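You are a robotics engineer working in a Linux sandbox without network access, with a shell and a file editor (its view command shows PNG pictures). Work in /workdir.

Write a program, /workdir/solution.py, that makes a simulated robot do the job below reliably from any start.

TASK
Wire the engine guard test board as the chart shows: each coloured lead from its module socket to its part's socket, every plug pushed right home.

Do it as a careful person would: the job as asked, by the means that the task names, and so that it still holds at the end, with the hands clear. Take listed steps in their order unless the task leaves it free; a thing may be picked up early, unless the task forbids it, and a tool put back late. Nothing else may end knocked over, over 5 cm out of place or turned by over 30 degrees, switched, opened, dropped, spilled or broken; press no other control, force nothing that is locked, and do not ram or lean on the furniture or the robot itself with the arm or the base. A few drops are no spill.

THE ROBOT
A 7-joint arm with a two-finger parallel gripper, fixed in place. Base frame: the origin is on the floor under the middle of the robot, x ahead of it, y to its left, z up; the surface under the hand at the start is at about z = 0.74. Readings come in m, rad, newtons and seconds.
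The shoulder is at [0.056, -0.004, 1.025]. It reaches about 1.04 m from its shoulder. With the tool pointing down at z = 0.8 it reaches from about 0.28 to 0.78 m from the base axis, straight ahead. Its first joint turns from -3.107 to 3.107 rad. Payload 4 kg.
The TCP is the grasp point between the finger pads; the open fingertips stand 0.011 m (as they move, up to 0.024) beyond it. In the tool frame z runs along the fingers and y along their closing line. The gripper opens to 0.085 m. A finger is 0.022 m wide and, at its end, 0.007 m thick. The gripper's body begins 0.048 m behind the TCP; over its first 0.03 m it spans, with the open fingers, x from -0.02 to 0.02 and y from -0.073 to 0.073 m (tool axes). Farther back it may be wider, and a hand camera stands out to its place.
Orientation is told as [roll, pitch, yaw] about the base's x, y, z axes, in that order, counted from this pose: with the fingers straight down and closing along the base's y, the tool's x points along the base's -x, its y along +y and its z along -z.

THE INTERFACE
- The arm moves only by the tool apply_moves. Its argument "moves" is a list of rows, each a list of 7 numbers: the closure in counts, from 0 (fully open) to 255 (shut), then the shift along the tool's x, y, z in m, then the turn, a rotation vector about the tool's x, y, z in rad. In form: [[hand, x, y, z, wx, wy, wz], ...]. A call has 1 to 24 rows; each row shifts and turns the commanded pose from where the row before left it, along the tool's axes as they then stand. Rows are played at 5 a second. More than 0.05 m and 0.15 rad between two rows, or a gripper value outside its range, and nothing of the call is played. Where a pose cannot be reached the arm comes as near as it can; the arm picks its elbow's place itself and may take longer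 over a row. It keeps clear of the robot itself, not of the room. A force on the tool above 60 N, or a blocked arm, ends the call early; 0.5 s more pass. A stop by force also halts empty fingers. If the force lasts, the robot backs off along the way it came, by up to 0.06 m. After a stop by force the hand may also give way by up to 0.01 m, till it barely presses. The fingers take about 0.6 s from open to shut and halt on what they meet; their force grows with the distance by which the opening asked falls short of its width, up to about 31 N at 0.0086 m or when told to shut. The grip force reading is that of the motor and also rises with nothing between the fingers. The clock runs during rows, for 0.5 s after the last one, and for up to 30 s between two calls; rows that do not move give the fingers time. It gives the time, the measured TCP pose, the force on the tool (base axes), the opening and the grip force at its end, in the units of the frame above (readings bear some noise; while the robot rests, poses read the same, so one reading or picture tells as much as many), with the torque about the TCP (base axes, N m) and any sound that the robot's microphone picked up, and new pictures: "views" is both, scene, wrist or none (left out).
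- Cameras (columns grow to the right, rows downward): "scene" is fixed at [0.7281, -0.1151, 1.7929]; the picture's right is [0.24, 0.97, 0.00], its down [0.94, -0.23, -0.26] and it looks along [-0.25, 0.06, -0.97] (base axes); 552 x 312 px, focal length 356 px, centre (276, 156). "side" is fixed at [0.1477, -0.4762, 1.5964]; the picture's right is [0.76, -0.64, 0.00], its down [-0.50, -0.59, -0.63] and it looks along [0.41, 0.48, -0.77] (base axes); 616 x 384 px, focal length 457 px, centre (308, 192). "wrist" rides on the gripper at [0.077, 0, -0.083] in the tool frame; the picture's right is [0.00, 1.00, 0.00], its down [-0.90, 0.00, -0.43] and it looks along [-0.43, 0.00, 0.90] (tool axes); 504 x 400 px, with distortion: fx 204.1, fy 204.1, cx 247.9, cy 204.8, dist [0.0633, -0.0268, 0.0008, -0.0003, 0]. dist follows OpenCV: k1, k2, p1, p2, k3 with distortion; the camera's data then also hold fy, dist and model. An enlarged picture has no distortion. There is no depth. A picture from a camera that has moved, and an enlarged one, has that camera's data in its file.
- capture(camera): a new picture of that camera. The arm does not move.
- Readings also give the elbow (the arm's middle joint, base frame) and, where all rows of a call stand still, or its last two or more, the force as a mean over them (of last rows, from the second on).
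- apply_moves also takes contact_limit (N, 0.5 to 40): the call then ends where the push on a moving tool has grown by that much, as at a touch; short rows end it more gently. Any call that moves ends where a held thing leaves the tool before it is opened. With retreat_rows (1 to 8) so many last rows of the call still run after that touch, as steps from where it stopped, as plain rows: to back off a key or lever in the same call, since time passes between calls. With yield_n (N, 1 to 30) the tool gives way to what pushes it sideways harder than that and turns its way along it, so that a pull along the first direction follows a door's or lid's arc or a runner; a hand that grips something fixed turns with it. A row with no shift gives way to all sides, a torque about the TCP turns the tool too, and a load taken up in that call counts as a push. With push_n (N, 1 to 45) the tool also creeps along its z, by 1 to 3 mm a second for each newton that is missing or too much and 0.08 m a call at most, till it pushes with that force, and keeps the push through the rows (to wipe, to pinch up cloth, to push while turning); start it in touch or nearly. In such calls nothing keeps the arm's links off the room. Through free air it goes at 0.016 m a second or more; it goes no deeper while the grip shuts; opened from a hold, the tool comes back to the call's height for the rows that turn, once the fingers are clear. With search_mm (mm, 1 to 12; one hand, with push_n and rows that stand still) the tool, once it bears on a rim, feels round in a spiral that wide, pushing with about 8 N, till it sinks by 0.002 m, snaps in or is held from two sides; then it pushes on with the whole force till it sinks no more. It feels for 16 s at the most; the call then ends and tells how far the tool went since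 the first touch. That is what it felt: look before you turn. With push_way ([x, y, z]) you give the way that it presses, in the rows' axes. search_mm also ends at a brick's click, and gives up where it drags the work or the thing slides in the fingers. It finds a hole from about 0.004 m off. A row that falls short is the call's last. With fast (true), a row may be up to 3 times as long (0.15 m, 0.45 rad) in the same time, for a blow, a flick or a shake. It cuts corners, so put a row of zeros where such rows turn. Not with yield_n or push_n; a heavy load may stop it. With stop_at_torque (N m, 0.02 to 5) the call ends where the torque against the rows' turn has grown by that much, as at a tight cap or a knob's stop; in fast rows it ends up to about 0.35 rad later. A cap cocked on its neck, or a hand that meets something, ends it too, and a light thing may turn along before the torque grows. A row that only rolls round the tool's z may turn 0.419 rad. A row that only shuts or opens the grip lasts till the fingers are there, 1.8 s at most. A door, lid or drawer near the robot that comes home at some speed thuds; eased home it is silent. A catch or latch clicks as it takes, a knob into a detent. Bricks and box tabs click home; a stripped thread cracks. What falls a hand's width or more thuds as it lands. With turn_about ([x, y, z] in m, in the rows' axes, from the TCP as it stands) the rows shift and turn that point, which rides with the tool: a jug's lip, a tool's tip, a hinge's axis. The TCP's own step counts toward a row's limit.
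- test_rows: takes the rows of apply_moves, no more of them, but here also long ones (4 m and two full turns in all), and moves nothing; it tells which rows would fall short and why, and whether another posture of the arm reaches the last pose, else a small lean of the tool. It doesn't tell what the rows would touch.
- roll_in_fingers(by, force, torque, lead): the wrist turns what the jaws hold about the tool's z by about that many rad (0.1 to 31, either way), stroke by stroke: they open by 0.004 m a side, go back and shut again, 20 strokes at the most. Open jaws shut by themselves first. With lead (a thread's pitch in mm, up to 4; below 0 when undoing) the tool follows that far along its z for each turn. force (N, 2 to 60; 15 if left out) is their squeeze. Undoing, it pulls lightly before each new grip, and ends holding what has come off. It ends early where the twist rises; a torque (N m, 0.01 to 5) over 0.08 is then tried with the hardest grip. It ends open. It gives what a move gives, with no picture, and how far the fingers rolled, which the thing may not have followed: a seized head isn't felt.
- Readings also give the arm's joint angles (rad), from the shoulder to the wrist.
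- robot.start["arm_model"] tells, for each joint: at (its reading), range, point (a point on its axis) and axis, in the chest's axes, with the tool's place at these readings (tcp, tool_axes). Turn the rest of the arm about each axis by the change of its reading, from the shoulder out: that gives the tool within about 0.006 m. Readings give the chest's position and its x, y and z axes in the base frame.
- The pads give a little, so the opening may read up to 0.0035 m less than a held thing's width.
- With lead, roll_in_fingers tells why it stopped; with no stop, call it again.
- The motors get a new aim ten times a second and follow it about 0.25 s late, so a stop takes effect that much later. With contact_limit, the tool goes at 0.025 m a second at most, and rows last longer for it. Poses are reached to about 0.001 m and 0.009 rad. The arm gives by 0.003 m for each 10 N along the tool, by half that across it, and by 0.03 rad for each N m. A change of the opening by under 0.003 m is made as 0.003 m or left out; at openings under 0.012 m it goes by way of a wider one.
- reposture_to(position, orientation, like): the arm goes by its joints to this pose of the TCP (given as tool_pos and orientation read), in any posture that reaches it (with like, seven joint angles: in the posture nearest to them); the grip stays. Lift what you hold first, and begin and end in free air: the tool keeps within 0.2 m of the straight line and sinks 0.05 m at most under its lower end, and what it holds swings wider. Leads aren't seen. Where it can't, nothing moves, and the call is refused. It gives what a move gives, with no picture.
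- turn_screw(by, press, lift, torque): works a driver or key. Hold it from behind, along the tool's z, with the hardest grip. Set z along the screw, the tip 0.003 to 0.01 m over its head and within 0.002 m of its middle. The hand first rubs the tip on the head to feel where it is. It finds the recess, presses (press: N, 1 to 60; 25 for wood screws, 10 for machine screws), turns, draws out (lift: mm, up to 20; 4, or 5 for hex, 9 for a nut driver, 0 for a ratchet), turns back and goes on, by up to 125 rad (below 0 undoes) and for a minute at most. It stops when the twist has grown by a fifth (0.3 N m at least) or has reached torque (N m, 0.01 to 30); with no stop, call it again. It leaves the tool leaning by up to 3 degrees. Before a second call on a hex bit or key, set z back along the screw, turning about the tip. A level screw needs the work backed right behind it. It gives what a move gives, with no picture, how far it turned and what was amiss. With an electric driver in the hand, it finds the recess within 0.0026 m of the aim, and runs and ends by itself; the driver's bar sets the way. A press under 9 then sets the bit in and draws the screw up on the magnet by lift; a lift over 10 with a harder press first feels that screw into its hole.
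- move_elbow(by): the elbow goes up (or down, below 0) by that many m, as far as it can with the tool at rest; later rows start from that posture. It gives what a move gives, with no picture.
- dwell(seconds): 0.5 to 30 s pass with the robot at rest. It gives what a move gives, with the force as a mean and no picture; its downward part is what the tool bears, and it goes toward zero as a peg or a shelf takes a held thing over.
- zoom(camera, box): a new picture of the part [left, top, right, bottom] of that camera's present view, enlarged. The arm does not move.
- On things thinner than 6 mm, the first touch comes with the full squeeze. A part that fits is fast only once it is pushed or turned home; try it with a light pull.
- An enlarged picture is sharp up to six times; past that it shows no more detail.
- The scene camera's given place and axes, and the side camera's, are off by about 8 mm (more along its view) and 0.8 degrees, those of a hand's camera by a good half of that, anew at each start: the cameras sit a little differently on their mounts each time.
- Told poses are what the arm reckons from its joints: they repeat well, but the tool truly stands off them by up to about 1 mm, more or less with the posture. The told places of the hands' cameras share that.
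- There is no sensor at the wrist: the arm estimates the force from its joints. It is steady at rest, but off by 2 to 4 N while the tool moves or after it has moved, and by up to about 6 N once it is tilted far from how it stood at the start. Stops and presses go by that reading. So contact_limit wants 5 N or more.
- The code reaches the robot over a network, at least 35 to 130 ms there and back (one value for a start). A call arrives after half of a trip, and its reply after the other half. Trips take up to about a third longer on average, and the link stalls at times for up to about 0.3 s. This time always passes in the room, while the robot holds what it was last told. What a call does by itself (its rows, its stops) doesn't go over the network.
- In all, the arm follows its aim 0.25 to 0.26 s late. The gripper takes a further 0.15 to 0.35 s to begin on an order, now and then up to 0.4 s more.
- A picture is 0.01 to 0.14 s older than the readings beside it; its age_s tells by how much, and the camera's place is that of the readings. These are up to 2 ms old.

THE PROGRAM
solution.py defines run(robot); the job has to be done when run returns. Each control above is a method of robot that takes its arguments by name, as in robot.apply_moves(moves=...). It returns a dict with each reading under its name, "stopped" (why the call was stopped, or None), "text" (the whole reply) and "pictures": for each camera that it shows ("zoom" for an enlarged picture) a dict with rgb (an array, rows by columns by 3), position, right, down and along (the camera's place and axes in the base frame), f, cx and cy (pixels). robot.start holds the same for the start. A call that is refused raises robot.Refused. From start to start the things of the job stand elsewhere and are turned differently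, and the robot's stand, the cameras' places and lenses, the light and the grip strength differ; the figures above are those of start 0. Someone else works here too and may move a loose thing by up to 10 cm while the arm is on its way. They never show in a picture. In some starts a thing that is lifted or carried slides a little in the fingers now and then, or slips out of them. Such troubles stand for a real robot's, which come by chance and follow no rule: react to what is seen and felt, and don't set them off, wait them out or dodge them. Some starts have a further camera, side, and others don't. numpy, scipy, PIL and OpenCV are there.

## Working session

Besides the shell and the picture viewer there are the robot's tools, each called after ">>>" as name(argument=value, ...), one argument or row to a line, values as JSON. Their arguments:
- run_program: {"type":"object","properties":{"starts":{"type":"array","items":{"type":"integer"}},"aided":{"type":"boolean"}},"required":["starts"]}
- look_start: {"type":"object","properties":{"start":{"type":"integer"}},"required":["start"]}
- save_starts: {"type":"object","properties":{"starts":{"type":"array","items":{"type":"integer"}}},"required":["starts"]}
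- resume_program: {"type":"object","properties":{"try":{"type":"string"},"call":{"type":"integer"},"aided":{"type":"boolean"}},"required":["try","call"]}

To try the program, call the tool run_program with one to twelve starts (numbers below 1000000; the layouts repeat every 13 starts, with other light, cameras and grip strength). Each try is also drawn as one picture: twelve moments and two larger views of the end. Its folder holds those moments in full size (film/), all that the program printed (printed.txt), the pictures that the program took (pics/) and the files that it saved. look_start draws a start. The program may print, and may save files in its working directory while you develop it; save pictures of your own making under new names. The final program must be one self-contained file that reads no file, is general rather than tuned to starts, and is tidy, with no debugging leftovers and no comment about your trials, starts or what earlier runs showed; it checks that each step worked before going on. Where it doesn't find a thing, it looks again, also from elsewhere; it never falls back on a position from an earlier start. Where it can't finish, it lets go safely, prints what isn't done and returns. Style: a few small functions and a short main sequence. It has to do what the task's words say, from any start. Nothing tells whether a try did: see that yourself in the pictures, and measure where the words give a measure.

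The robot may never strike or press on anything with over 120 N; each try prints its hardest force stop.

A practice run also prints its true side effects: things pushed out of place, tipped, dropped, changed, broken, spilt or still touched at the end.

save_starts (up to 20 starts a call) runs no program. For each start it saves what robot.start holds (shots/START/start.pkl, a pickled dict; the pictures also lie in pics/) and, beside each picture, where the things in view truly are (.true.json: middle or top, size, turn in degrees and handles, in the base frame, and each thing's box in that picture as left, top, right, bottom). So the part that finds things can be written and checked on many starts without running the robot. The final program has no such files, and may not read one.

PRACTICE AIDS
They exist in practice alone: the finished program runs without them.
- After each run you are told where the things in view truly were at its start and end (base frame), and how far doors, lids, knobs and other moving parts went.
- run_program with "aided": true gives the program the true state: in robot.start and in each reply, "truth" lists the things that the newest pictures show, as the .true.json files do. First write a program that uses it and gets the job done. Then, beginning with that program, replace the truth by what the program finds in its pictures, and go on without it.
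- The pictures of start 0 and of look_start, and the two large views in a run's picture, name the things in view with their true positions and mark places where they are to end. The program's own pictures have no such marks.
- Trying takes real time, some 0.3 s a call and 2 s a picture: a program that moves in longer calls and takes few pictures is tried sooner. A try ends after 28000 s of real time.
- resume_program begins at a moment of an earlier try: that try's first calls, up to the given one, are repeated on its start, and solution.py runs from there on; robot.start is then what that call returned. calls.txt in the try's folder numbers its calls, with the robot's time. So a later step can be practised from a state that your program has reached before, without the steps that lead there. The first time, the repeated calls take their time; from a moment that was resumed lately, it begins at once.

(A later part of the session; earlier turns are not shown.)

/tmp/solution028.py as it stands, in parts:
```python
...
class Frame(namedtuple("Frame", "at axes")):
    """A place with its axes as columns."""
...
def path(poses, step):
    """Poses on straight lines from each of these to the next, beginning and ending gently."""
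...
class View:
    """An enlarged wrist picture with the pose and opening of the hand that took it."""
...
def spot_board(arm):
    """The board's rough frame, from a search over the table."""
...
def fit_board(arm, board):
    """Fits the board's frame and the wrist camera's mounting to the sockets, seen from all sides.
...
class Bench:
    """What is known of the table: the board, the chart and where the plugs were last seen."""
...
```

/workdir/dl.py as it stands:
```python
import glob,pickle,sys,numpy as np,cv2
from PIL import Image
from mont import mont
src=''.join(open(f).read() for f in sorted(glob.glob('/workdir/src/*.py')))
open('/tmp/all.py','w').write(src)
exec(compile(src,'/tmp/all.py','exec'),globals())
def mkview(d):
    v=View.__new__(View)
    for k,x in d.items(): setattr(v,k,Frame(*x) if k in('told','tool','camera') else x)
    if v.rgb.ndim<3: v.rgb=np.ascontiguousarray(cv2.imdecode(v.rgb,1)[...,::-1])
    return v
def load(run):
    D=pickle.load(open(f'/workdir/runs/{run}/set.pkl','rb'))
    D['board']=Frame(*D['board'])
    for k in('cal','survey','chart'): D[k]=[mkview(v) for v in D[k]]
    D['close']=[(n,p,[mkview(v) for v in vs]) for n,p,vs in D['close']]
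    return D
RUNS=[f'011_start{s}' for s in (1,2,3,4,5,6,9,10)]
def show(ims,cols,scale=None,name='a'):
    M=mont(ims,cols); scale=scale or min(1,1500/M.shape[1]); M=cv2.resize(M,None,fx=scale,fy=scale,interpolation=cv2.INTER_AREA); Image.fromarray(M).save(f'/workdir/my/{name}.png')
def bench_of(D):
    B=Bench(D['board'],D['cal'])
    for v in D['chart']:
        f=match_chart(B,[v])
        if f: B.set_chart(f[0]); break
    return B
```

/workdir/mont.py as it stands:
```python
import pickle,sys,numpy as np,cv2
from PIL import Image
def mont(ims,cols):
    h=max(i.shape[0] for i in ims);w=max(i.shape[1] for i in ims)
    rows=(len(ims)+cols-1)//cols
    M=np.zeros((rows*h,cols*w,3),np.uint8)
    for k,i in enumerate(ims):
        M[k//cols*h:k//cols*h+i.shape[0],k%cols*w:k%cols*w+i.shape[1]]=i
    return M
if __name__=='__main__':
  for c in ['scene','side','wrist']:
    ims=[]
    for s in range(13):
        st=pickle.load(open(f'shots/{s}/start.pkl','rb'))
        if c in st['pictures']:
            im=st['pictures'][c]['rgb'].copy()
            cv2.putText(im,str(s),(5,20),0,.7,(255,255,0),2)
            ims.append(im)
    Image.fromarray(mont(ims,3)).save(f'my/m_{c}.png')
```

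View /workdir/runs/028_start70/film.png

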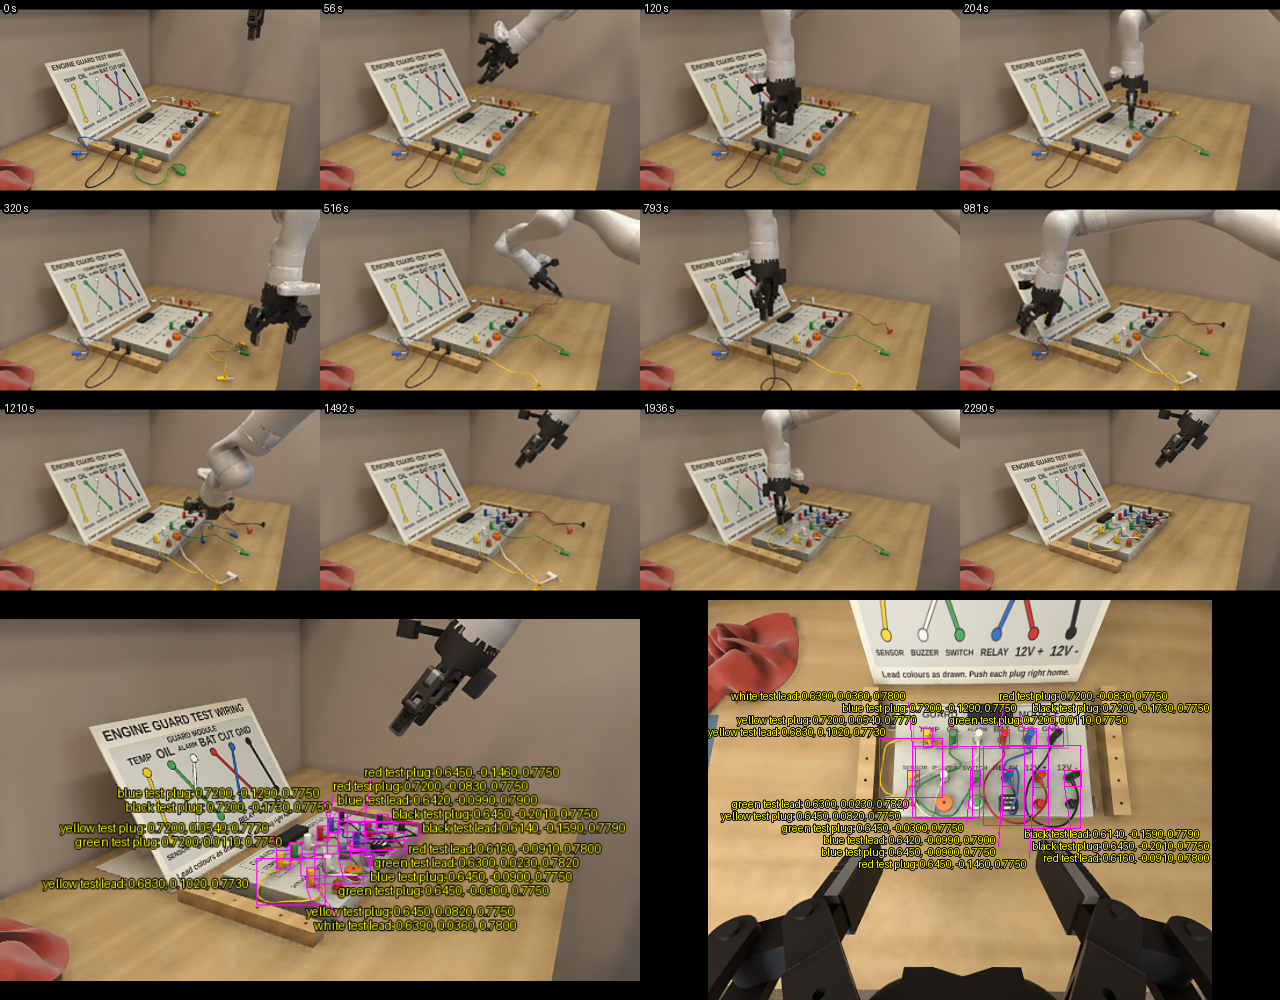

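```bash
cd /workdir && sed -n '1088,1130p;1226,1240p' runs/028_start70/calls.txt; ls runs/028_start70/pics | grep png | sort -n | head -14;  ls runs/028_start70/pics | grep png | sort -n | tail -22; cat rl.py; grep -h "press .* False" runs/02[57]_*/log.txt | cut -c1-330
```

```text
1088 1874.9 s reposture_to
1089 1876.4 s test_rows
1090 1876.5 s test_rows
1091 1881.9 s apply_moves
1092 1882.7 s apply_moves
1093 1884.4 s apply_moves
1094 1886.6 s apply_moves
1095 1888.8 s apply_moves
1096 1890.4 s apply_moves
1097 1892.4 s apply_moves
1098 1894.3 s apply_moves
1099 1908.5 s apply_moves
1100 1910.7 s apply_moves
1101 1912.7 s apply_moves
1102 1914.6 s apply_moves
1103 1915.8 s apply_moves
1104 1917.0 s apply_moves
1105 1918.2 s apply_moves
1106 1919.3 s apply_moves
1107 1920.3 s apply_moves
1108 1921.7 s apply_moves
1109 1923.7 s apply_moves
1110 1925.9 s apply_moves
1111 1927.2 s apply_moves
1112 1929.2 s apply_moves
1113 1931.8 s apply_moves
1114 1933.0 s apply_moves
1115 1934.1 s apply_moves
1116 1935.3 s apply_moves
1117 1936.5 s apply_moves
1118 1937.7 s apply_moves
1119 1938.8 s apply_moves
1120 1940.0 s apply_moves
1121 1941.2 s apply_moves
1122 1942.4 s apply_moves
1123 1945.0 s apply_moves
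1124 1946.8 s apply_moves
1125 1946.9 s test_rows
1126 1952.2 s apply_moves
1127 1953.2 s apply_moves
1128 1954.7 s reposture_to
1129 1954.8 s test_rows
1130 1956.9 s apply_moves
1226 2099.4 s apply_moves
1227 2099.5 s test_rows
1228 2101.9 s apply_moves
1229 2102.7 s reposture_to
1230 2104.1 s test_rows
1231 2104.2 s test_rows
1232 2108.5 s apply_moves
1233 2109.9 s apply_moves
1234 2112.1 s apply_moves
1235 2114.4 s apply_moves
1236 2115.8 s apply_moves
1237 2117.8 s apply_moves
1238 2119.8 s apply_moves
1239 2133.7 s apply_moves
1240 2135.8 s apply_moves
000_scene.png
000_side.png
000_wrist.png
007_zoom.png
009_zoom.png
012_zoom.png
015_zoom.png
017_zoom.png
020_zoom.png
023_zoom.png
025_zoom.png
028_zoom.png
031_zoom.png
036_zoom.png
1138_zoom.png
1141_zoom.png
1144_zoom.png
1147_zoom.png
1150_zoom.png
1198_zoom.png
1201_zoom.png
1204_zoom.png
1207_zoom.png
1211_zoom.png
1236_zoom.png
1239_zoom.png
1242_zoom.png
1245_zoom.png
1248_zoom.png
1252_zoom.png
1278_zoom.png
1281_zoom.png
1284_zoom.png
1287_zoom.png
1290_zoom.png
1293_zoom.png
from dl import *
def replay(run):
    D=pickle.load(open(f'/workdir/runs/{run}/data.pkl','rb'))
    board,chart,grey,wiring,me=[d for d in D if d[0]=='bench'][0][1]
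    ex=[d for d in D if d[0]=='examine']
    B=Bench(Frame(*board),[mkview(v) for v in ex[0][4]]); B.grey=grey; B.wiring=wiring; B.set_chart(Frame(*chart))
    return B,D
def loc(B,p): return ','.join(str(int(round(x*1000))) for x in B.board.local(p))
def ang(x): return int(round(np.degrees(x)))
def desc(B,p): return f"{loc(B,p.at)} tilt{ang(np.arccos(-p.axes[2,2]))} pin{ang(heading(p.axes[:,2]))} slv{ang(heading(p.axes[:,0]))}/{ang(np.arcsin(p.axes[2,0]))}"
[1362]   press 4 False 19.4/-3/0 -3.6/-2/0
[1400]   press 9 False 19.9/-3/2 -4.0/-1/1
[1359]   press 7 False 19.7/1/2 -3.9/1/1
[7366]   press 4 False 19.9/0/2 -3.8/0/3
[463]   press 7 False 19.5/2/1 -4.1/2/1
[590]   press 7 False 20.2/1/2 13.2/29/5
[1844]   press 11 False 18.9/1/2 3.2/12/2 1.3/12/1 1.3/16/2 1.3/21/2 1.3/24/3 1.3/29/4 2.0/30/0
[2024]   press 11 False 19.7/0/1 4.0/13/2 2.0/16/3 2.0/18/3 1.2/22/3
[2426]   press 11 False 20.1/-1/1 3.8/12/2 2.5/14/2 2.4/18/3 1.6/20/1 1.4/23/1
[3398]   press 11 False 19.7/0/1 4.2/14/0 2.7/15/1 2.7/18/2 1.3/21/1 1.3/24/1
[3626]   press 11 False 19.8/1/1 2.9/12/2 1.9/13/1 1.6/19/3 1.6/22/2 1.6/24/1
[3864]   press 11 False 20.6/0/2 4.2/14/1 2.0/15/2 2.0/18/2 1.2/21/2 1.7/4/0
[4082]   press 11 False 19.3/0/2 5.3/16/3 2.3/14/3 2.3/18/5 0.9/21/4 0.9/25/3
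[4310]   press 11 False 19.8/0/1 3.9/11/0 2.3/13/1 1.8/16/1 0.8/19/1 1.2/22/1
[4526]   press 11 False 19.7/-1/2 4.8/13/1 2.1/14/1 2.1/18/2 0.9/18/0 0.9/22/1
[4751]   press 11 False 19.6/-1/1 4.1/12/1 2.3/14/1 2.3/18/1 1.5/19/0 1.5/24/2
[5008]   press 11 False 19.7/-1/0 3.9/11/1 2.4/13/1 1.0/13/1 1.0/18/1 1.0/22/2
[5223]   press 11 False 20.2/-1/3 2.6/10/1 1.7/10/1 1.7/13/1 1.5/18/1 1.9/45/2
[5440]   press 11 False 19.7/-1/2 4.2/13/2 2.3/15/2 2.0/18/2 1.1/20/2 1.1/24/3
[5657]   press 11 False 19.9/-1/1 5.0/14/3 2.0/12/1 2.0/16/3 1.2/19/1 1.2/22/1
[5878]   press 11 False 20.1/-1/0 4.2/12/2 2.3/13/1 1.8/15/1 1.5/18/1 1.5/21/1
[6097]   press 11 False 20.0/-2/1 4.2/12/1 2.3/13/3 2.2/17/3 0.9/18/1 0.9/22/1
[6312]   press 11 False 19.8/-2/1 4.5/13/2 2.1/14/2 2.1/18/3 1.5/20/1
[6792]   press 11 False 19.7/-3/2 4.7/12/3 2.2/13/2 2.1/16/2 1.4/19/3 1.1/20/2
[7012]   press 11 False 20.6/-3/2 2.9/9/2 1.6/11/2 1.3/15/2 1.3/18/2 1.2/21/1
[7239]   press 11 False 20.0/-2/1 4.7/11/4 2.2/11/2 1.3/15/2 1.6/18/3 1.6/23/4
[7459]   press 11 False 20.2/-3/1 5.1/13/3 2.2/12/1 2.2/16/2 1.3/18/1 1.2/21/1
[7678]   press 11 False 19.8/-2/1 4.7/13/3 2.3/13/2 2.1/16/2 1.7/19/1 1.4/23/1
[7903]   press 11 False 20.1/-3/2 4.8/11/3 2.2/12/2 2.2/16/2 1.1/17/2 1.4/21/2
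[8133]   press 11 False 19.5/-3/3 4.1/11/3 2.0/12/4 1.9/16/4 0.7/17/4 1.1/22/5
[8353]   press 11 False 19.9/-4/2 4.4/11/3 1.8/12/2 1.8/15/3 1.5/19/1
[8578]   press 11 False 19.9/-4/1 4.0/9/2 2.3/12/2 1.8/14/3 0.8/15/2 1.5/22/1
[8807]   press 11 False 19.8/-3/2 5.0/13/4 2.0/13/4 1.9/16/4 1.4/19/5
[9032]   press 11 False 20.0/-4/2 4.7/9/4 2.0/11/3 2.0/15/3 2.0/18/1
[9256]   press 11 False 19.4/-3/2 4.4/12/3 1.8/11/2 1.8/15/2 0.7/17/2 1.4/22/3
[9480]   press 11 False 20.1/-3/1 4.2/10/3 2.0/10/3 1.6/14/3 1.5/15/2 1.5/19/1 1.5/22/2
[9700]   press 11 False 20.2/-3/2 4.0/8/2 2.3/11/2 1.1/12/2 1.6/16/3 1.5/20/2
[9922]   press 11 False 19.9/-3/2 4.0/11/4 2.2/11/3 2.2/15/4 1.3/16/2 1.3/19/1 1.3/24/1
[10143]   press 11 False 19.8/-3/2 4.4/9/3 2.2/11/2 1.7/14/2 1.2/18/1 1.2/22/2
[10364]   press 11 False 19.2/-3/2 4.6/10/4 2.3/11/3 2.0/14/3 1.4/17/4 1.4/22/4
[10591]   press 11 False 20.3/-2/2 4.4/11/2 2.4/12/2 1.5/14/2 1.4/17/0 1.4/21/0
[11345]   press 11 False 20.5/-3/0 4.1/12/4 2.0/13/4 1.9/16/4 0.5/19/4 1.2/23/3
[1206]   press 11 False 19.5/2/3 -4.2/3/1
[5350]   press 8 False 19.6/2/2 -4.2/3/2
[5585]   press 7 False 19.9/3/2 -4.8/3/1
[7640]   press 8 False 20.0/2/3 -4.2/1/1
[1432]   press 3 False 20.3/0/1 6.2/12/3 5.3/13/1 4.8/16/2 4.6/18/2 4.2/20/2 3.9/22/2 1.6/22/2 1.5/26/2 1.5/29/4 1.5/32/3 1.2/35/6 1.2/35/5
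[1857]   press 0 False 19.8/-2/2 5.5/13/6 5.5/15/6 5.1/18/6 4.2/19/3 4.2/22/5 4.2/26/7 1.1/24/4
[1080]   press 10 False 20.0/0/1 13.0/27/5
[1809]   press 3 False 19.2/-1/2 4.6/13/3 4.5/18/4 1.9/16/3 1.9/20/4 2.1/24/0
[1110]   press 7 False 20.2/1/2 -4.0/0/1
[2346]   press 0 False 20.0/0/2 5.8/16/3 5.3/18/2 4.5/21/1 2.6/23/2 2.6/26/2 1.3/29/2
[1392]   press 2 False 19.4/2/2 6.0/18/4 5.6/21/4 4.7/21/2 4.2/24/2 1.5/26/3 1.4/30/4 1.4/33/4 1.0/37/5
[1428]   press 3 False 19.8/0/2 11.9/22/8 11.9/24/7 11.9/27/5 11.8/30/5 11.8/30/4 11.8/35/7 11.7/37/4 11.7/40/5 11.7/43/8 11.6/48/7 11.6/48/7 11.6/48/6 11.6/47/3 11.6/50/8 12.0/48/5
[1411]   press 9 False 20.0/0/0 13.3/29/2
[1618]   press 5 False 19.5/-2/1 5.7/11/3 5.7/14/4 5.2/17/4 5.2/20/5 4.5/22/5 4.2/25/6 1.5/25/3 1.5/28/6 1.4/32/7 1.3/33/7
[1898]   press 3 False 19.3/-2/2 5.6/10/4 4.4/12/2 2.2/12/2 2.1/16/2 0.9/18/2 1.3/22/4
[334]   press 6 False 19.7/0/0 6.1/18/3 5.2/21/3 1.0/19/2 1.0/23/3
[1601]   press 4 False 19.3/1/2 5.4/14/3 4.6/17/1 4.5/18/1 4.0/23/1 1.9/24/2 1.9/27/3 1.9/30/3 1.9/33/2 2.3/36/1
[2338]   press 5 False 19.6/1/2 5.1/14/5 4.6/16/3 3.8/19/4 2.2/20/4 2.1/25/5 2.0/28/7 1.2/28/5
[1561]   press 4 False 20.0/1/1 11.5/18/2 11.5/21/5 11.4/23/6 11.5/26/6 11.3/28/6 11.3/32/6 11.4/34/7 11.3/37/6 11.2/39/6 9.8/42/1
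[2146]   press 0 False 19.8/1/1 6.1/14/3 5.8/16/2 4.9/18/1 4.7/20/1 2.2/21/1 2.1/26/4 1.9/26/3 1.6/27/2
```

```bash
cd /workdir && cat > t_press.py <<'E'
import glob,re,numpy as np
first=[];again=[]
for f in sorted(glob.glob('runs/02[57]_*/log.txt')):
    if '37' in f or '43' in f: continue
    insp=False; snap=False
    for l in open(f):
        if '== inspect' in l: insp=True
        if '== socket' in l: insp=False; snap=False
        if 'snap' in l: snap=True
        m=re.search(r'press (\d+) (\w+) (.*)',l)
        if m:
            t=[tuple(map(float,x.split('/'))) for x in m[3].split()]
            g,F=t[-1][0],t[-1][1]-t[0][1]
            (again if insp else first).append((g,F,m[2],snap,f[5:16],m[1],len(t)))
print(len(first),len(again))
ok=[x for x in first if x[2]=='True']
print('first ok gap',np.percentile([x[0] for x in ok],[0,5,25,50,75,95,100]))
print('first ok F',np.percentile([x[1] for x in ok],[0,5,25,50,75,95,100]))
print('no snap',[x for x in ok if not x[3]])
print('highest',sorted(ok)[-12:])
print('failed',[x for x in first if x[2]!='True'])
print('again gap',np.percentile([x[0] for x in again],[0,5,25,50,75,95,100]))
print(sorted(again)[-22:])
E
python t_press.py
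```

```text
325 752
first ok gap [-0.8 -0.7 -0.4 -0.3 -0.1  0.2  0.7]
first ok F [  1.  22.  23.  24.  25.  28. 136.]
no snap []
highest [(0.2, 25.0, 'True', True, '025_start39', '0', 7), (0.2, 27.0, 'True', True, '027_start56', '4', 7), (0.2, 33.0, 'True', True, '027_start58', '7', 5), (0.2, 58.0, 'True', True, '025_start39', '10', 6), (0.3, 22.0, 'True', True, '027_start56', '2', 6), (0.3, 24.0, 'True', True, '027_start56', '5', 7), (0.3, 26.0, 'True', True, '027_start56', '3', 7), (0.4, 22.0, 'True', True, '027_start49', '5', 7), (0.6, 23.0, 'True', True, '025_start42', '11', 6), (0.7, 23.0, 'True', True, '025_start42', '11', 6), (0.7, 24.0, 'True', True, '025_start42', '11', 6), (0.7, 30.0, 'True', True, '025_start42', '11', 8)]
failed [(-4.1, 0.0, 'False', False, '025_start38', '7', 2), (13.2, 28.0, 'False', False, '025_start40', '7', 2), (2.0, 29.0, 'False', True, '025_start42', '11', 8), (1.2, 22.0, 'False', True, '025_start42', '11', 5), (1.4, 24.0, 'False', True, '025_start42', '11', 6), (1.3, 24.0, 'False', True, '025_start42', '11', 6), (1.6, 23.0, 'False', True, '025_start42', '11', 6), (1.7, 4.0, 'False', True, '025_start42', '11', 6), (0.9, 25.0, 'False', True, '025_start42', '11', 6), (1.2, 22.0, 'False', True, '025_start42', '11', 6), (0.9, 23.0, 'False', True, '025_start42', '11', 6), (1.5, 25.0, 'False', True, '025_start42', '11', 6), (1.0, 23.0, 'False', True, '025_start42', '11', 6), (1.9, 46.0, 'False', True, '025_start42', '11', 6), (1.1, 25.0, 'False', True, '025_start42', '11', 6), (1.2, 23.0, 'False', True, '025_start42', '11', 6), (1.5, 22.0, 'False', True, '025_start42', '11', 6), (0.9, 24.0, 'False', True, '025_start42', '11', 6), (1.5, 22.0, 'False', True, '025_start42', '11', 5), (1.1, 23.0, 'False', True, '025_start42', '11', 6), (1.2, 24.0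, 'False', True, '025_start42', '11', 6), (1.6, 25.0, 'False', True, '025_start42', '11', 6), (1.2, 24.0, 'False', True, '025_start42', '11', 6), (1.4, 25.0, 'False', True, '025_start42', '11', 6), (1.4, 24.0, 'False', True, '025_start42', '11', 6), (1.1, 25.0, 'False', True, '025_start42', '11', 6), (1.5, 23.0, 'False', True, '025_start42', '11', 5), (1.5, 26.0, 'False', True, '025_start42', '11', 6), (1.4, 22.0, 'False', True, '025_start42', '11', 5), (2.0, 22.0, 'False', True, '025_start42', '11', 5), (1.4, 25.0, 'False', True, '025_start42', '11', 6), (1.5, 25.0, 'False', True, '025_start42', '11', 7), (1.5, 23.0, 'False', True, '025_start42', '11', 6), (1.3, 27.0, 'False', True, '025_start42', '11', 7), (1.2, 25.0, 'False', True, '025_start42', '11', 6), (1.4, 25.0, 'False', True, '025_start42', '11', 6), (1.4, 23.0, 'False', True, '025_start42', '11', 6), (1.2, 26.0, 'False', True, '025_start42', '11', 6), (1.2, 35.0, 'False', True, '025_start44', '3', 13), (1.1, 26.0, 'False', True, '025_start44', '0', 8), (13.0, 27.0, 'False', False, '025_start45', '10', 2), (2.1, 25.0, 'False', True, '025_start45', '3', 6), (1.3, 29.0, 'False', True, '025_start46', '0', 7), (1.0, 35.0, 'False', True, '027_start47', '2', 9), (12.0, 48.0, 'False', False, '027_start49', '3', 16), (13.3, 29.0, 'False', False, '027_start53', '9', 2), (1.3, 35.0, 'False', True, '027_start54', '5', 11), (1.3, 24.0, 'False', True, '027_start54', '3', 7), (1.0, 23.0, 'False', True, '027_start55', '6', 5), (2.3, 35.0, 'False', True, '027_start55', '4', 10), (1.2, 27.0, 'False', True, '027_start55', '5', 8), (9.8, 41.0, 'False', False, '027_start57', '4', 11), (1.6, 26.0, 'False', True, '027_start57', '0', 9)]
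again gap [-4.    -0.5   -0.3   -0.2   -0.1    1.745  2.4  ]
[(1.9, 12.0, 'True', True, '025_start42', '10', 2), (2.0, 9.0, 'True', True, '025_start42', '10', 2), (2.0, 9.0, 'True', True, '025_start42', '10', 2), (2.0, 9.0, 'True', True, '027_start54', '4', 2), (2.0, 10.0, 'True', True, '025_start42', '10', 2), (2.0, 10.0, 'True', True, '027_start47', '8', 2), (2.0, 11.0, 'True', True, '025_start42', '10', 2), (2.0, 12.0, 'True', True, '025_start42', '10', 2), (2.1, 10.0, 'True', True, '025_start42', '10', 2), (2.1, 10.0, 'True', True, '025_start42', '10', 2), (2.1, 11.0, 'True', True, '025_start42', '10', 2), (2.1, 12.0, 'True', True, '027_start53', '9', 2), (2.2, 8.0, 'True', True, '025_start42', '10', 2), (2.2, 9.0, 'True', True, '025_start40', '11', 2), (2.2, 9.0, 'True', True, '025_start42', '10', 2), (2.2, 10.0, 'True', True, '027_start55', '10', 2), (2.2, 11.0, 'True', True, '025_start42', '10', 2), (2.2, 11.0, 'True', True, '025_start42', '11', 2), (2.3, 10.0, 'True', True, '025_start46', '1', 2), (2.3, 12.0, 'True', True, '025_start42', '11', 2), (2.4, 11.0, 'True', True, '025_start42', '11', 2), (2.4, 11.0, 'True', True, '025_start42', '11', 2)]
```

```bash
cd /workdir && python - <<'E'
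import glob,re
for f in sorted(glob.glob('runs/02[0-7]_*/log.txt')):
    L=open(f).read().split('\n')
    for i,l in enumerate(L):
        m=re.search(r'(press \d+|start_pin) (\w+) (.*)',l)
        if m:
            t=[tuple(map(float,x.split('/'))) for x in m[3].split()]
            if t and max(x[1] for x in t)>52: print(f[5:16]); print('\n'.join(x[:260] for x in L[i-2:i+1]))
E
```

```text
025_start39
[691]   start_pin True 25/-1/3 14/2/1 13/5/1 12/8/1 12/10/1 7/7/2 7/1/2
[705]    ! stopped in row 3: the force on the tool passed its limit at 60 N (the readings are from after the stop); the commanded pose is now the measured one ['heard: snap'] F [1.7, 0.4, 2.1] w 0.0
[708]   press 10 True 19.5/1/3 5.6/18/1 4.8/21/2 4.4/24/2 4.0/28/2 0.2/59/2
027_start47
[1472]   start_pin True 26/1/1 13/1/0 13/4/1 12/9/2 11/11/1 6/8/3 6/11/2 6/4/1
[1489]    ! stopped in row 3: the force on the tool passed its limit at 60 N (the readings are from after the stop); the commanded pose is now the measured one ['heard: snap'] F [-1.5, 0.1, 5.3] w 0.0
[1492]   press 2 True 19.4/2/1 6.5/18/5 6.1/22/5 5.1/22/3 4.9/25/3 4.2/28/4 4.2/33/6 0.1/138/2
```

```bash
cd /workdir && grep -h "! stopped" runs/02[57]_*/log.txt | grep -v "left the tool" | cut -c1-200 | head -60; grep -h "press .* True" runs/027_start5[05]/log.txt | awk 'NF>7' | cut -c1-200
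```

```text
[194]    ! stopped in row 3: the force on the tool passed its limit at 60 N (the readings are from after the stop); the commanded pose is now the measured one ['heard: snap'] F [0.6, 1.0, 0.8] w 0.0
[1585]    ! stopped in row 7: the force on the tool changed by as much as was asked; the commanded pose now lies on the row's line, as far along as the tool got [] F [-1.2, -1.5, -9.0] w 0.0135
[2507]    ! stopped in row 7: the force on the tool changed by as much as was asked; the commanded pose now lies on the row's line, as far along as the tool got [] F [-3.8, -1.0, -4.8] w 0.0135
[1824]    ! stopped in row 3: the force on the tool changed by as much as was asked; the commanded pose now lies on the row's line, as far along as the tool got [] F [5.5, -0.2, -1.2] w 0.0027
[1828]    ! stopped in row 3: the force on the tool changed by as much as was asked; the commanded pose now lies on the row's line, as far along as the tool got [] F [6.1, -1.2, -2.2] w 0.0027
[705]    ! stopped in row 3: the force on the tool passed its limit at 60 N (the readings are from after the stop); the commanded pose is now the measured one ['heard: snap'] F [1.7, 0.4, 2.1] w 0.0
[1118]    ! stopped in row 3: the force on the tool passed its limit at 60 N (the readings are from after the stop); the commanded pose is now the measured one ['heard: snap'] F [-0.1, -0.1, 3.1] w 0.
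[1192]    ! stopped in row 3: the force on the tool changed by as much as was asked; the commanded pose now lies on the row's line, as far along as the tool got [] F [5.0, 2.9, -3.3] w 0.0131
[1194]    ! stopped in row 3: the force on the tool changed by as much as was asked; the commanded pose now lies on the row's line, as far along as the tool got [] F [5.8, 2.5, -4.6] w 0.0131
[1841]    ! stopped in row 3: the force on the tool passed its limit at 73 N (the readings are from after the stop); the commanded pose is now the measured one ['heard: snap'] F [-0.1, 0.2, 1.7] w 0.0
[3861]    ! stopped in row 2: the force on the tool passed its limit at 60 N (the readings are from after the stop); the commanded pose is now the measured one ['heard: snap'] F [0.3, -0.2, 3.9] w 0.0
[5220]    ! stopped in row 3: the force on the tool passed its limit at 63 N (the readings are from after the stop); the commanded pose is now the measured one ['heard: snap'] F [0.5, -1.7, 0.1] w 0.0
[9029]    ! stopped in row 3: the force on the tool passed its limit at 60 N (the readings are from after the stop); the commanded pose is now the measured one ['heard: snap'] F [0.2, 0.7, -0.6] w 0.0
[187]    ! stopped in row 7: the force on the tool changed by as much as was asked; the commanded pose now lies on the row's line, as far along as the tool got [] F [0.1, 0.9, -6.8] w 0.0136
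[1628]    ! stopped in row 7: the force on the tool changed by as much as was asked; the commanded pose now lies on the row's line, as far along as the tool got [] F [-1.8, 0.2, -4.5] w 0.0136
[1804]    ! stopped in row 3: the force on the tool passed its limit at 60 N (the readings are from after the stop); the commanded pose is now the measured one ['heard: snap'] F [-1.0, -0.3, 5.2] w 0.
[4800]    ! stopped in row 3: the force on the tool changed by as much as was asked; the commanded pose now lies on the row's line, as far along as the tool got [] F [3.8, 4.3, 1.0] w 0.0015
[4803]    ! stopped in row 3: the force on the tool changed by as much as was asked; the commanded pose now lies on the row's line, as far along as the tool got [] F [5.7, 4.2, -1.2] w 0.0015
[1317]    ! stopped in row 3: the force on the tool passed its limit at 60 N (the readings are from after the stop); the commanded pose is now the measured one ['heard: snap'] F [-0.4, -0.2, 0.2] w 0.
[1957]    ! stopped in row 2: the force on the tool passed its limit at 60 N (the readings are from after the stop); the commanded pose is now the measured one ['heard: snap'] F [-0.7, -1.4, 0.1] w 0.
[929]    ! stopped in row 2: the force on the tool passed its limit at 60 N (the readings are from after the stop); the commanded pose is now the measured one ['heard: snap'] F [-1.2, -0.5, 0.6] w 0.0
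[1806]    ! stopped in row 3: the force on the tool passed its limit at 60 N (the readings are from after the stop); the commanded pose is now the measured one ['heard: snap'] F [-0.3, 0.4, 2.5] w 0.0
[1489]    ! stopped in row 3: the force on the tool passed its limit at 60 N (the readings are from after the stop); the commanded pose is now the measured one ['heard: snap'] F [-1.5, 0.1, 5.3] w 0.0
[1424]    ! stopped in row 3: the arm was blocked; the commanded pose is now the measured one [] F [-3.4, 3.2, 2.6] w 0.0
[1674]    ! stopped in row 3: the force on the tool passed its limit at 60 N (the readings are from after the stop); the commanded pose is now the measured one ['heard: snap'] F [0.4, 0.9, -0.7] w 0.0
[710]    ! stopped in row 3: the force on the tool passed its limit at 60 N (the readings are from after the stop); the commanded pose is now the measured one ['heard: snap'] F [-2.9, 0.5, 1.4] w 0.0
[302]    ! stopped in row 3: the force on the tool passed its limit at 60 N (the readings are from after the stop); the commanded pose is now the measured one ['heard: snap'] F [-0.8, -0.9, 0.9] w 0.0
[644]    ! stopped in row 3: the force on the tool passed its limit at 60 N (the readings are from after the stop); the commanded pose is now the measured one ['heard: snap'] F [-1.2, 0.0, -3.5] w 0.0
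[1598]    ! stopped in row 3: the force on the tool passed its limit at 74 N (the readings are from after the stop); the commanded pose is now the measured one ['heard: snap'] F [-0.8, 0.8, 2.6] w 0.0
[432]    ! stopped in row 3: the force on the tool passed its limit at 60 N (the readings are from after the stop); the commanded pose is now the measured one ['heard: snap'] F [-0.1, 0.5, 0.8] w 0.0
[1557]    ! stopped in row 3: the arm was blocked (hand on something outside); the commanded pose is now the measured one [] F [1.2, 0.1, 0.5] w 0.0
[1707]    ! stopped in row 3: the force on the tool passed its limit at 60 N (the readings are from after the stop); the commanded pose is now the measured one ['heard: snap'] F [-0.5, 0.6, 2.1] w 0.0
[319]   press 8 True 20.0/2/2 5.2/17/3 4.7/20/2 4.5/24/4 -0.2/21/2 -0.2/25/3
[555]   press 6 True 20.0/3/2 5.4/18/3 3.8/20/1 -0.2/18/1 -0.2/23/2 -0.3/27/4
[688]   press 11 True 19.1/3/2 3.9/15/2 0.2/13/1 -0.2/17/2 -0.2/20/2 -0.2/23/2 -0.2/29/3
[1005]   press 10 True 20.1/2/1 4.2/16/3 -0.4/13/2 -0.4/18/2 -0.4/23/3 -0.4/26/2
[1347]   press 7 True 19.7/2/1 5.9/22/4 5.3/26/4 4.8/28/3 3.8/31/2 -0.5/28/0
[1470]   press 9 True 19.8/2/1 5.7/21/5 5.7/24/5 4.7/26/4 -0.3/24/1 -0.4/28/2
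[1570]   press 4 True 19.7/3/1 4.9/16/3 -0.5/12/1 -0.5/16/2 -0.5/20/3 -0.5/24/4 -0.5/27/5
[1867]   press 2 True 19.6/2/2 5.9/21/6 5.5/23/4 4.7/26/3 4.1/27/3 -0.3/24/3
[1969]   press 3 True 19.3/3/0 5.0/17/3 4.9/21/4 4.6/23/3 4.5/27/4 -0.1/23/2 -0.1/27/4
[2067]   press 5 True 18.9/3/1 4.7/15/4 -0.1/13/2 -0.1/17/4 -0.1/20/5 -0.1/24/5 -0.2/27/6
[2234]   press 0 True 19.3/2/1 5.2/16/3 5.2/21/4 -0.2/19/3 -0.2/20/4 -0.2/25/4
[2398]   press 1 True 19.0/3/1 5.8/16/4 4.8/19/2 4.1/20/1 -0.2/19/2 -0.2/22/3 -0.2/27/6
[203]   press 8 True 19.9/-1/1 4.7/17/3 3.9/20/4 -0.4/16/2 -0.4/20/1 -0.4/24/2
[473]   press 6 True 19.2/0/1 5.3/15/2 4.8/19/2 4.1/21/1 -0.4/18/2 -0.5/23/3
[820]   press 11 True 20.6/1/0 3.9/14/2 -0.2/11/1 -0.3/15/1 -0.3/19/2 -0.3/23/2
[938]   press 10 True 19.9/1/1 5.1/16/4 4.1/18/3 -0.2/14/1 -0.2/19/2 -0.2/23/3
[1057]   press 7 True 20.0/1/1 5.5/17/3 4.1/20/1 -0.5/18/2 -0.5/21/3 -0.6/27/5
[1283]   press 9 True 19.5/1/1 5.6/17/6 0.5/15/4 -0.1/17/4 -0.2/22/5 -0.2/28/7
[1695]   press 4 True 19.6/1/1 5.3/14/3 4.7/17/2 4.3/19/2 4.0/22/2 -0.4/21/3 -0.5/25/3
[1933]   press 2 True 19.6/0/1 4.8/13/1 4.3/16/1 -0.2/15/3 -0.3/17/3 -0.3/21/4 -0.3/25/3
[2228]   press 3 True 19.2/0/0 5.4/16/2 4.9/19/1 4.3/22/2 4.0/25/2 -0.4/20/1 -0.4/24/2
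[2431]   press 5 True 19.4/0/2 4.7/14/3 3.8/16/2 -0.3/14/0 -0.3/17/1 -0.3/21/2 -0.4/24/3
[2808]   press 0 True 19.5/0/1 4.1/13/2 -0.1/14/2 -0.3/15/2 -0.4/19/3 -0.4/23/4
[2916]   press 1 True 19.8/2/1 6.0/16/5 5.5/20/6 5.0/23/5 4.5/26/4 4.3/30/6 4.2/34/7 -0.5/29/4
```

```bash
cd /workdir && ls runs | sed 's/_.*//' | uniq -c | tr '\n' ' '; echo; grep -l -i "snap" runs/00*/printed.txt runs/00*/log.txt runs/01[0-4]*/log.txt 2>/dev/null; grep -h "heard: snap" runs/*/log.txt | grep -v "w 0.0$" | cut -c1-200 | head -20; for f in $(grep -l -i snap runs/00*/printed.txt | head -4); do echo $f; grep -i -B8 -A4 snap $f | cut -c1-200 | head -50; done; stat -c '%y %n' runs/027_start*/printed.txt runs/028_start*/printed.txt | cut -c12-19,36-
```

```text
      1 002       2 003       1 004       1 005       6 006       1 007       1 008       1 009       1 010       8 011       3 012       1 013       1 014       4 015       6 016       4 017       6 018      12 019       1 020       1 021       1 022       1 023       1 024      12 025       1 026      12 027      12 028 
runs/007_start0/log.txt
runs/010_start0/log.txt
runs/012_start1/log.txt
runs/012_start2/log.txt
runs/013_start2/log.txt
dz -0.005 44.8 [550.6, -144.3, 797.9] F [-0.18, 9.42, 20.65] T [0.57, -0.41, -0.03] w 0.0137  ['heard: snap']
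press -0.014 got 0.0000 82.9 [549.9, -32.5, 822.3] F [-8.92, -0.39, 28.45] T [0.2, 0.18, 0.12] w 0.0 aim [0.0, 0.5, -14.0]  ['heard: snap']
[2094]    !  ['heard: snap'] F [2.4, 3.2, 11.4] w 0.0133
[211]    !  ['heard: snap'] F [0.5, 2.8, 9.9] w 0.0133
[908]    !  ['heard: snap'] F [-3.9, 4.6, 13.0] w 0.0131
[1674]    ! stopped in row 3: the force on the tool passed its limit at 60 N (the readings are from after the stop); the commanded pose is now the measured one ['heard: snap'] F [0.4, 0.9, -0.7] w 0.0
[986]    !  ['heard: snap'] F [0.5, -0.9, 13.2] w 0.0131
13:56:45 runs/027_start47/printed.txt
13:59:35 runs/027_start48/printed.txt
13:46:42 runs/027_start49/printed.txt
13:58:05 runs/027_start50/printed.txt
13:52:09 runs/027_start51/printed.txt
13:56:25 runs/027_start52/printed.txt
14:08:59 runs/027_start53/printed.txt
13:58:49 runs/027_start54/printed.txt
14:06:02 runs/027_start55/printed.txt
13:49:39 runs/027_start56/printed.txt
13:59:26 runs/027_start57/printed.txt
14:04:52 runs/027_start58/printed.txt
14:14:39 runs/028_start59/printed.txt
14:14:53 runs/028_start60/printed.txt
14:14:56 runs/028_start61/printed.txt
14:14:39 runs/028_start62/printed.txt
14:14:23 runs/028_start63/printed.txt
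14:14:23 runs/028_start64/printed.txt
14:14:21 runs/028_start65/printed.txt
14:14:53 runs/028_start66/printed.txt
14:14:37 runs/028_start67/printed.txt
14:14:56 runs/028_start68/printed.txt
14:14:23 runs/028_start69/printed.txt
14:14:39 runs/028_start70/printed.txt
```

```bash
cd /workdir && export OMP_NUM_THREADS=1 && stat -c '%y %n' runs/028_start*/film.png | cut -c12-19,36- | tr '\n' ' '; cat ed.py; cat dl.py | head -30; cat > refit.py <<'E'
"""board + mount error of an untraced run, from its saved pictures"""
from dl import *
import json,glob,os
def picture(f):
    j=json.load(open(f[:-3]+'json')); j['rgb']=cv2.imread(f)[...,::-1].copy(); return j
def refit(run):
    fs=sorted(glob.glob(f'/workdir/runs/{run}/pics/*_zoom.png'),key=lambda f:int(os.path.basename(f).split('_')[0]))
    it=iter(fs)
    class A:
        mount_error=np.zeros(6); mount=Frame(np.zeros(3),np.eye(3)); aim=None
        def go(s,*a,**k): pass
        def viewing_poses(s,*a): return iter([])
        def zoom(s,*a): return View(picture(next(it)),np.zeros(6),None,.085)
    a=A(); board,views=fit_board(a,spot_board(a))
    return Bench(board,views),a.mount_error
if __name__=='__main__':
    import sys
    b,me=refit(sys.argv[1]); print(b.board,me,b.grey)
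    pickle.dump([('bench',[tuple(b.board),tuple(b.chart),b.grey,['yellow','green','white','red','blue','black','yellow','white','green','blue','red','black'],me])],open(f'runs/{sys.argv[1]}/data.pkl','wb'))
E
python refit.py 028_start70; head -1 runs/027_start57/log.txt
```

```text
00:00:00 runs/028_start59/film.png 00:00:00 runs/028_start60/film.png 00:00:00 runs/028_start61/film.png 00:00:00 runs/028_start62/film.png 00:00:00 runs/028_start63/film.png 00:00:00 runs/028_start64/film.png 00:00:00 runs/028_start65/film.png 00:00:00 runs/028_start66/film.png 00:00:00 runs/028_start67/film.png 00:00:00 runs/028_start68/film.png 00:00:00 runs/028_start69/film.png 00:00:00 runs/028_start70/film.png def sub(f,a,b):
    s=open(f).read(); assert s.count(a)==1,(f,a[:50],s.count(a)); open(f,'w').write(s.replace(a,b))
def between(f,a,b,new):
    s=open(f).read(); i=s.index(a); j=s.index(b,i); open(f,'w').write(s[:i]+new+s[j:])
A,B,C,D,E,F,G=['src/'+n+'.py' for n in 'a_head b_arm c_view d_board e_plug f_plan g_act'.split()]; T='dev/trace.py'
import glob,pickle,sys,numpy as np,cv2
from PIL import Image
from mont import mont
src=''.join(open(f).read() for f in sorted(glob.glob('/workdir/src/*.py')))
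open('/tmp/all.py','w').write(src)
exec(compile(src,'/tmp/all.py','exec'),globals())
def mkview(d):
    v=View.__new__(View)
    for k,x in d.items(): setattr(v,k,Frame(*x) if k in('told','tool','camera') else x)
    if v.rgb.ndim<3: v.rgb=np.ascontiguousarray(cv2.imdecode(v.rgb,1)[...,::-1])
    return v
def load(run):
    D=pickle.load(open(f'/workdir/runs/{run}/set.pkl','rb'))
    D['board']=Frame(*D['board'])
    for k in('cal','survey','chart'): D[k]=[mkview(v) for v in D[k]]
    D['close']=[(n,p,[mkview(v) for v in vs]) for n,p,vs in D['close']]
    return D
RUNS=[f'011_start{s}' for s in (1,2,3,4,5,6,9,10)]
def show(ims,cols,scale=None,name='a'):
    M=mont(ims,cols); scale=scale or min(1,1500/M.shape[1]); M=cv2.resize(M,None,fx=scale,fy=scale,interpolation=cv2.INTER_AREA); Image.fromarray(M).save(f'/workdir/my/{name}.png')
def bench_of(D):
    B=Bench(D['board'],D['cal'])
    for v in D['chart']:
        f=match_chart(B,[v])
        if f: B.set_chart(f[0]); break
    return B
Frame(at=array([ 0.71045744, -0.06003503,  0.76995713]), axes=array([[ 9.99999728e-01,  7.37728027e-04,  0.00000000e+00],
       [-7.37728027e-04,  9.99999728e-01,  0.00000000e+00],
       [ 0.00000000e+00,  0.00000000e+00,  1.00000000e+00]])) [-0.00121011  0.00110045  0.00437685 -0.00618583 -0.00681218  0.00081891] [208.46094 204.29297 183.9375 ]
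[50] bench [ 0.7106 -0.06    0.7704] [-0.001   0.0032  0.0025 -0.0004 -0.0021 -0.0043] ['yellow', 'green', 'white', 'red', 'blue', 'black', 'yellow', 'white', 'green', 'blue', 'red', 'black']
```

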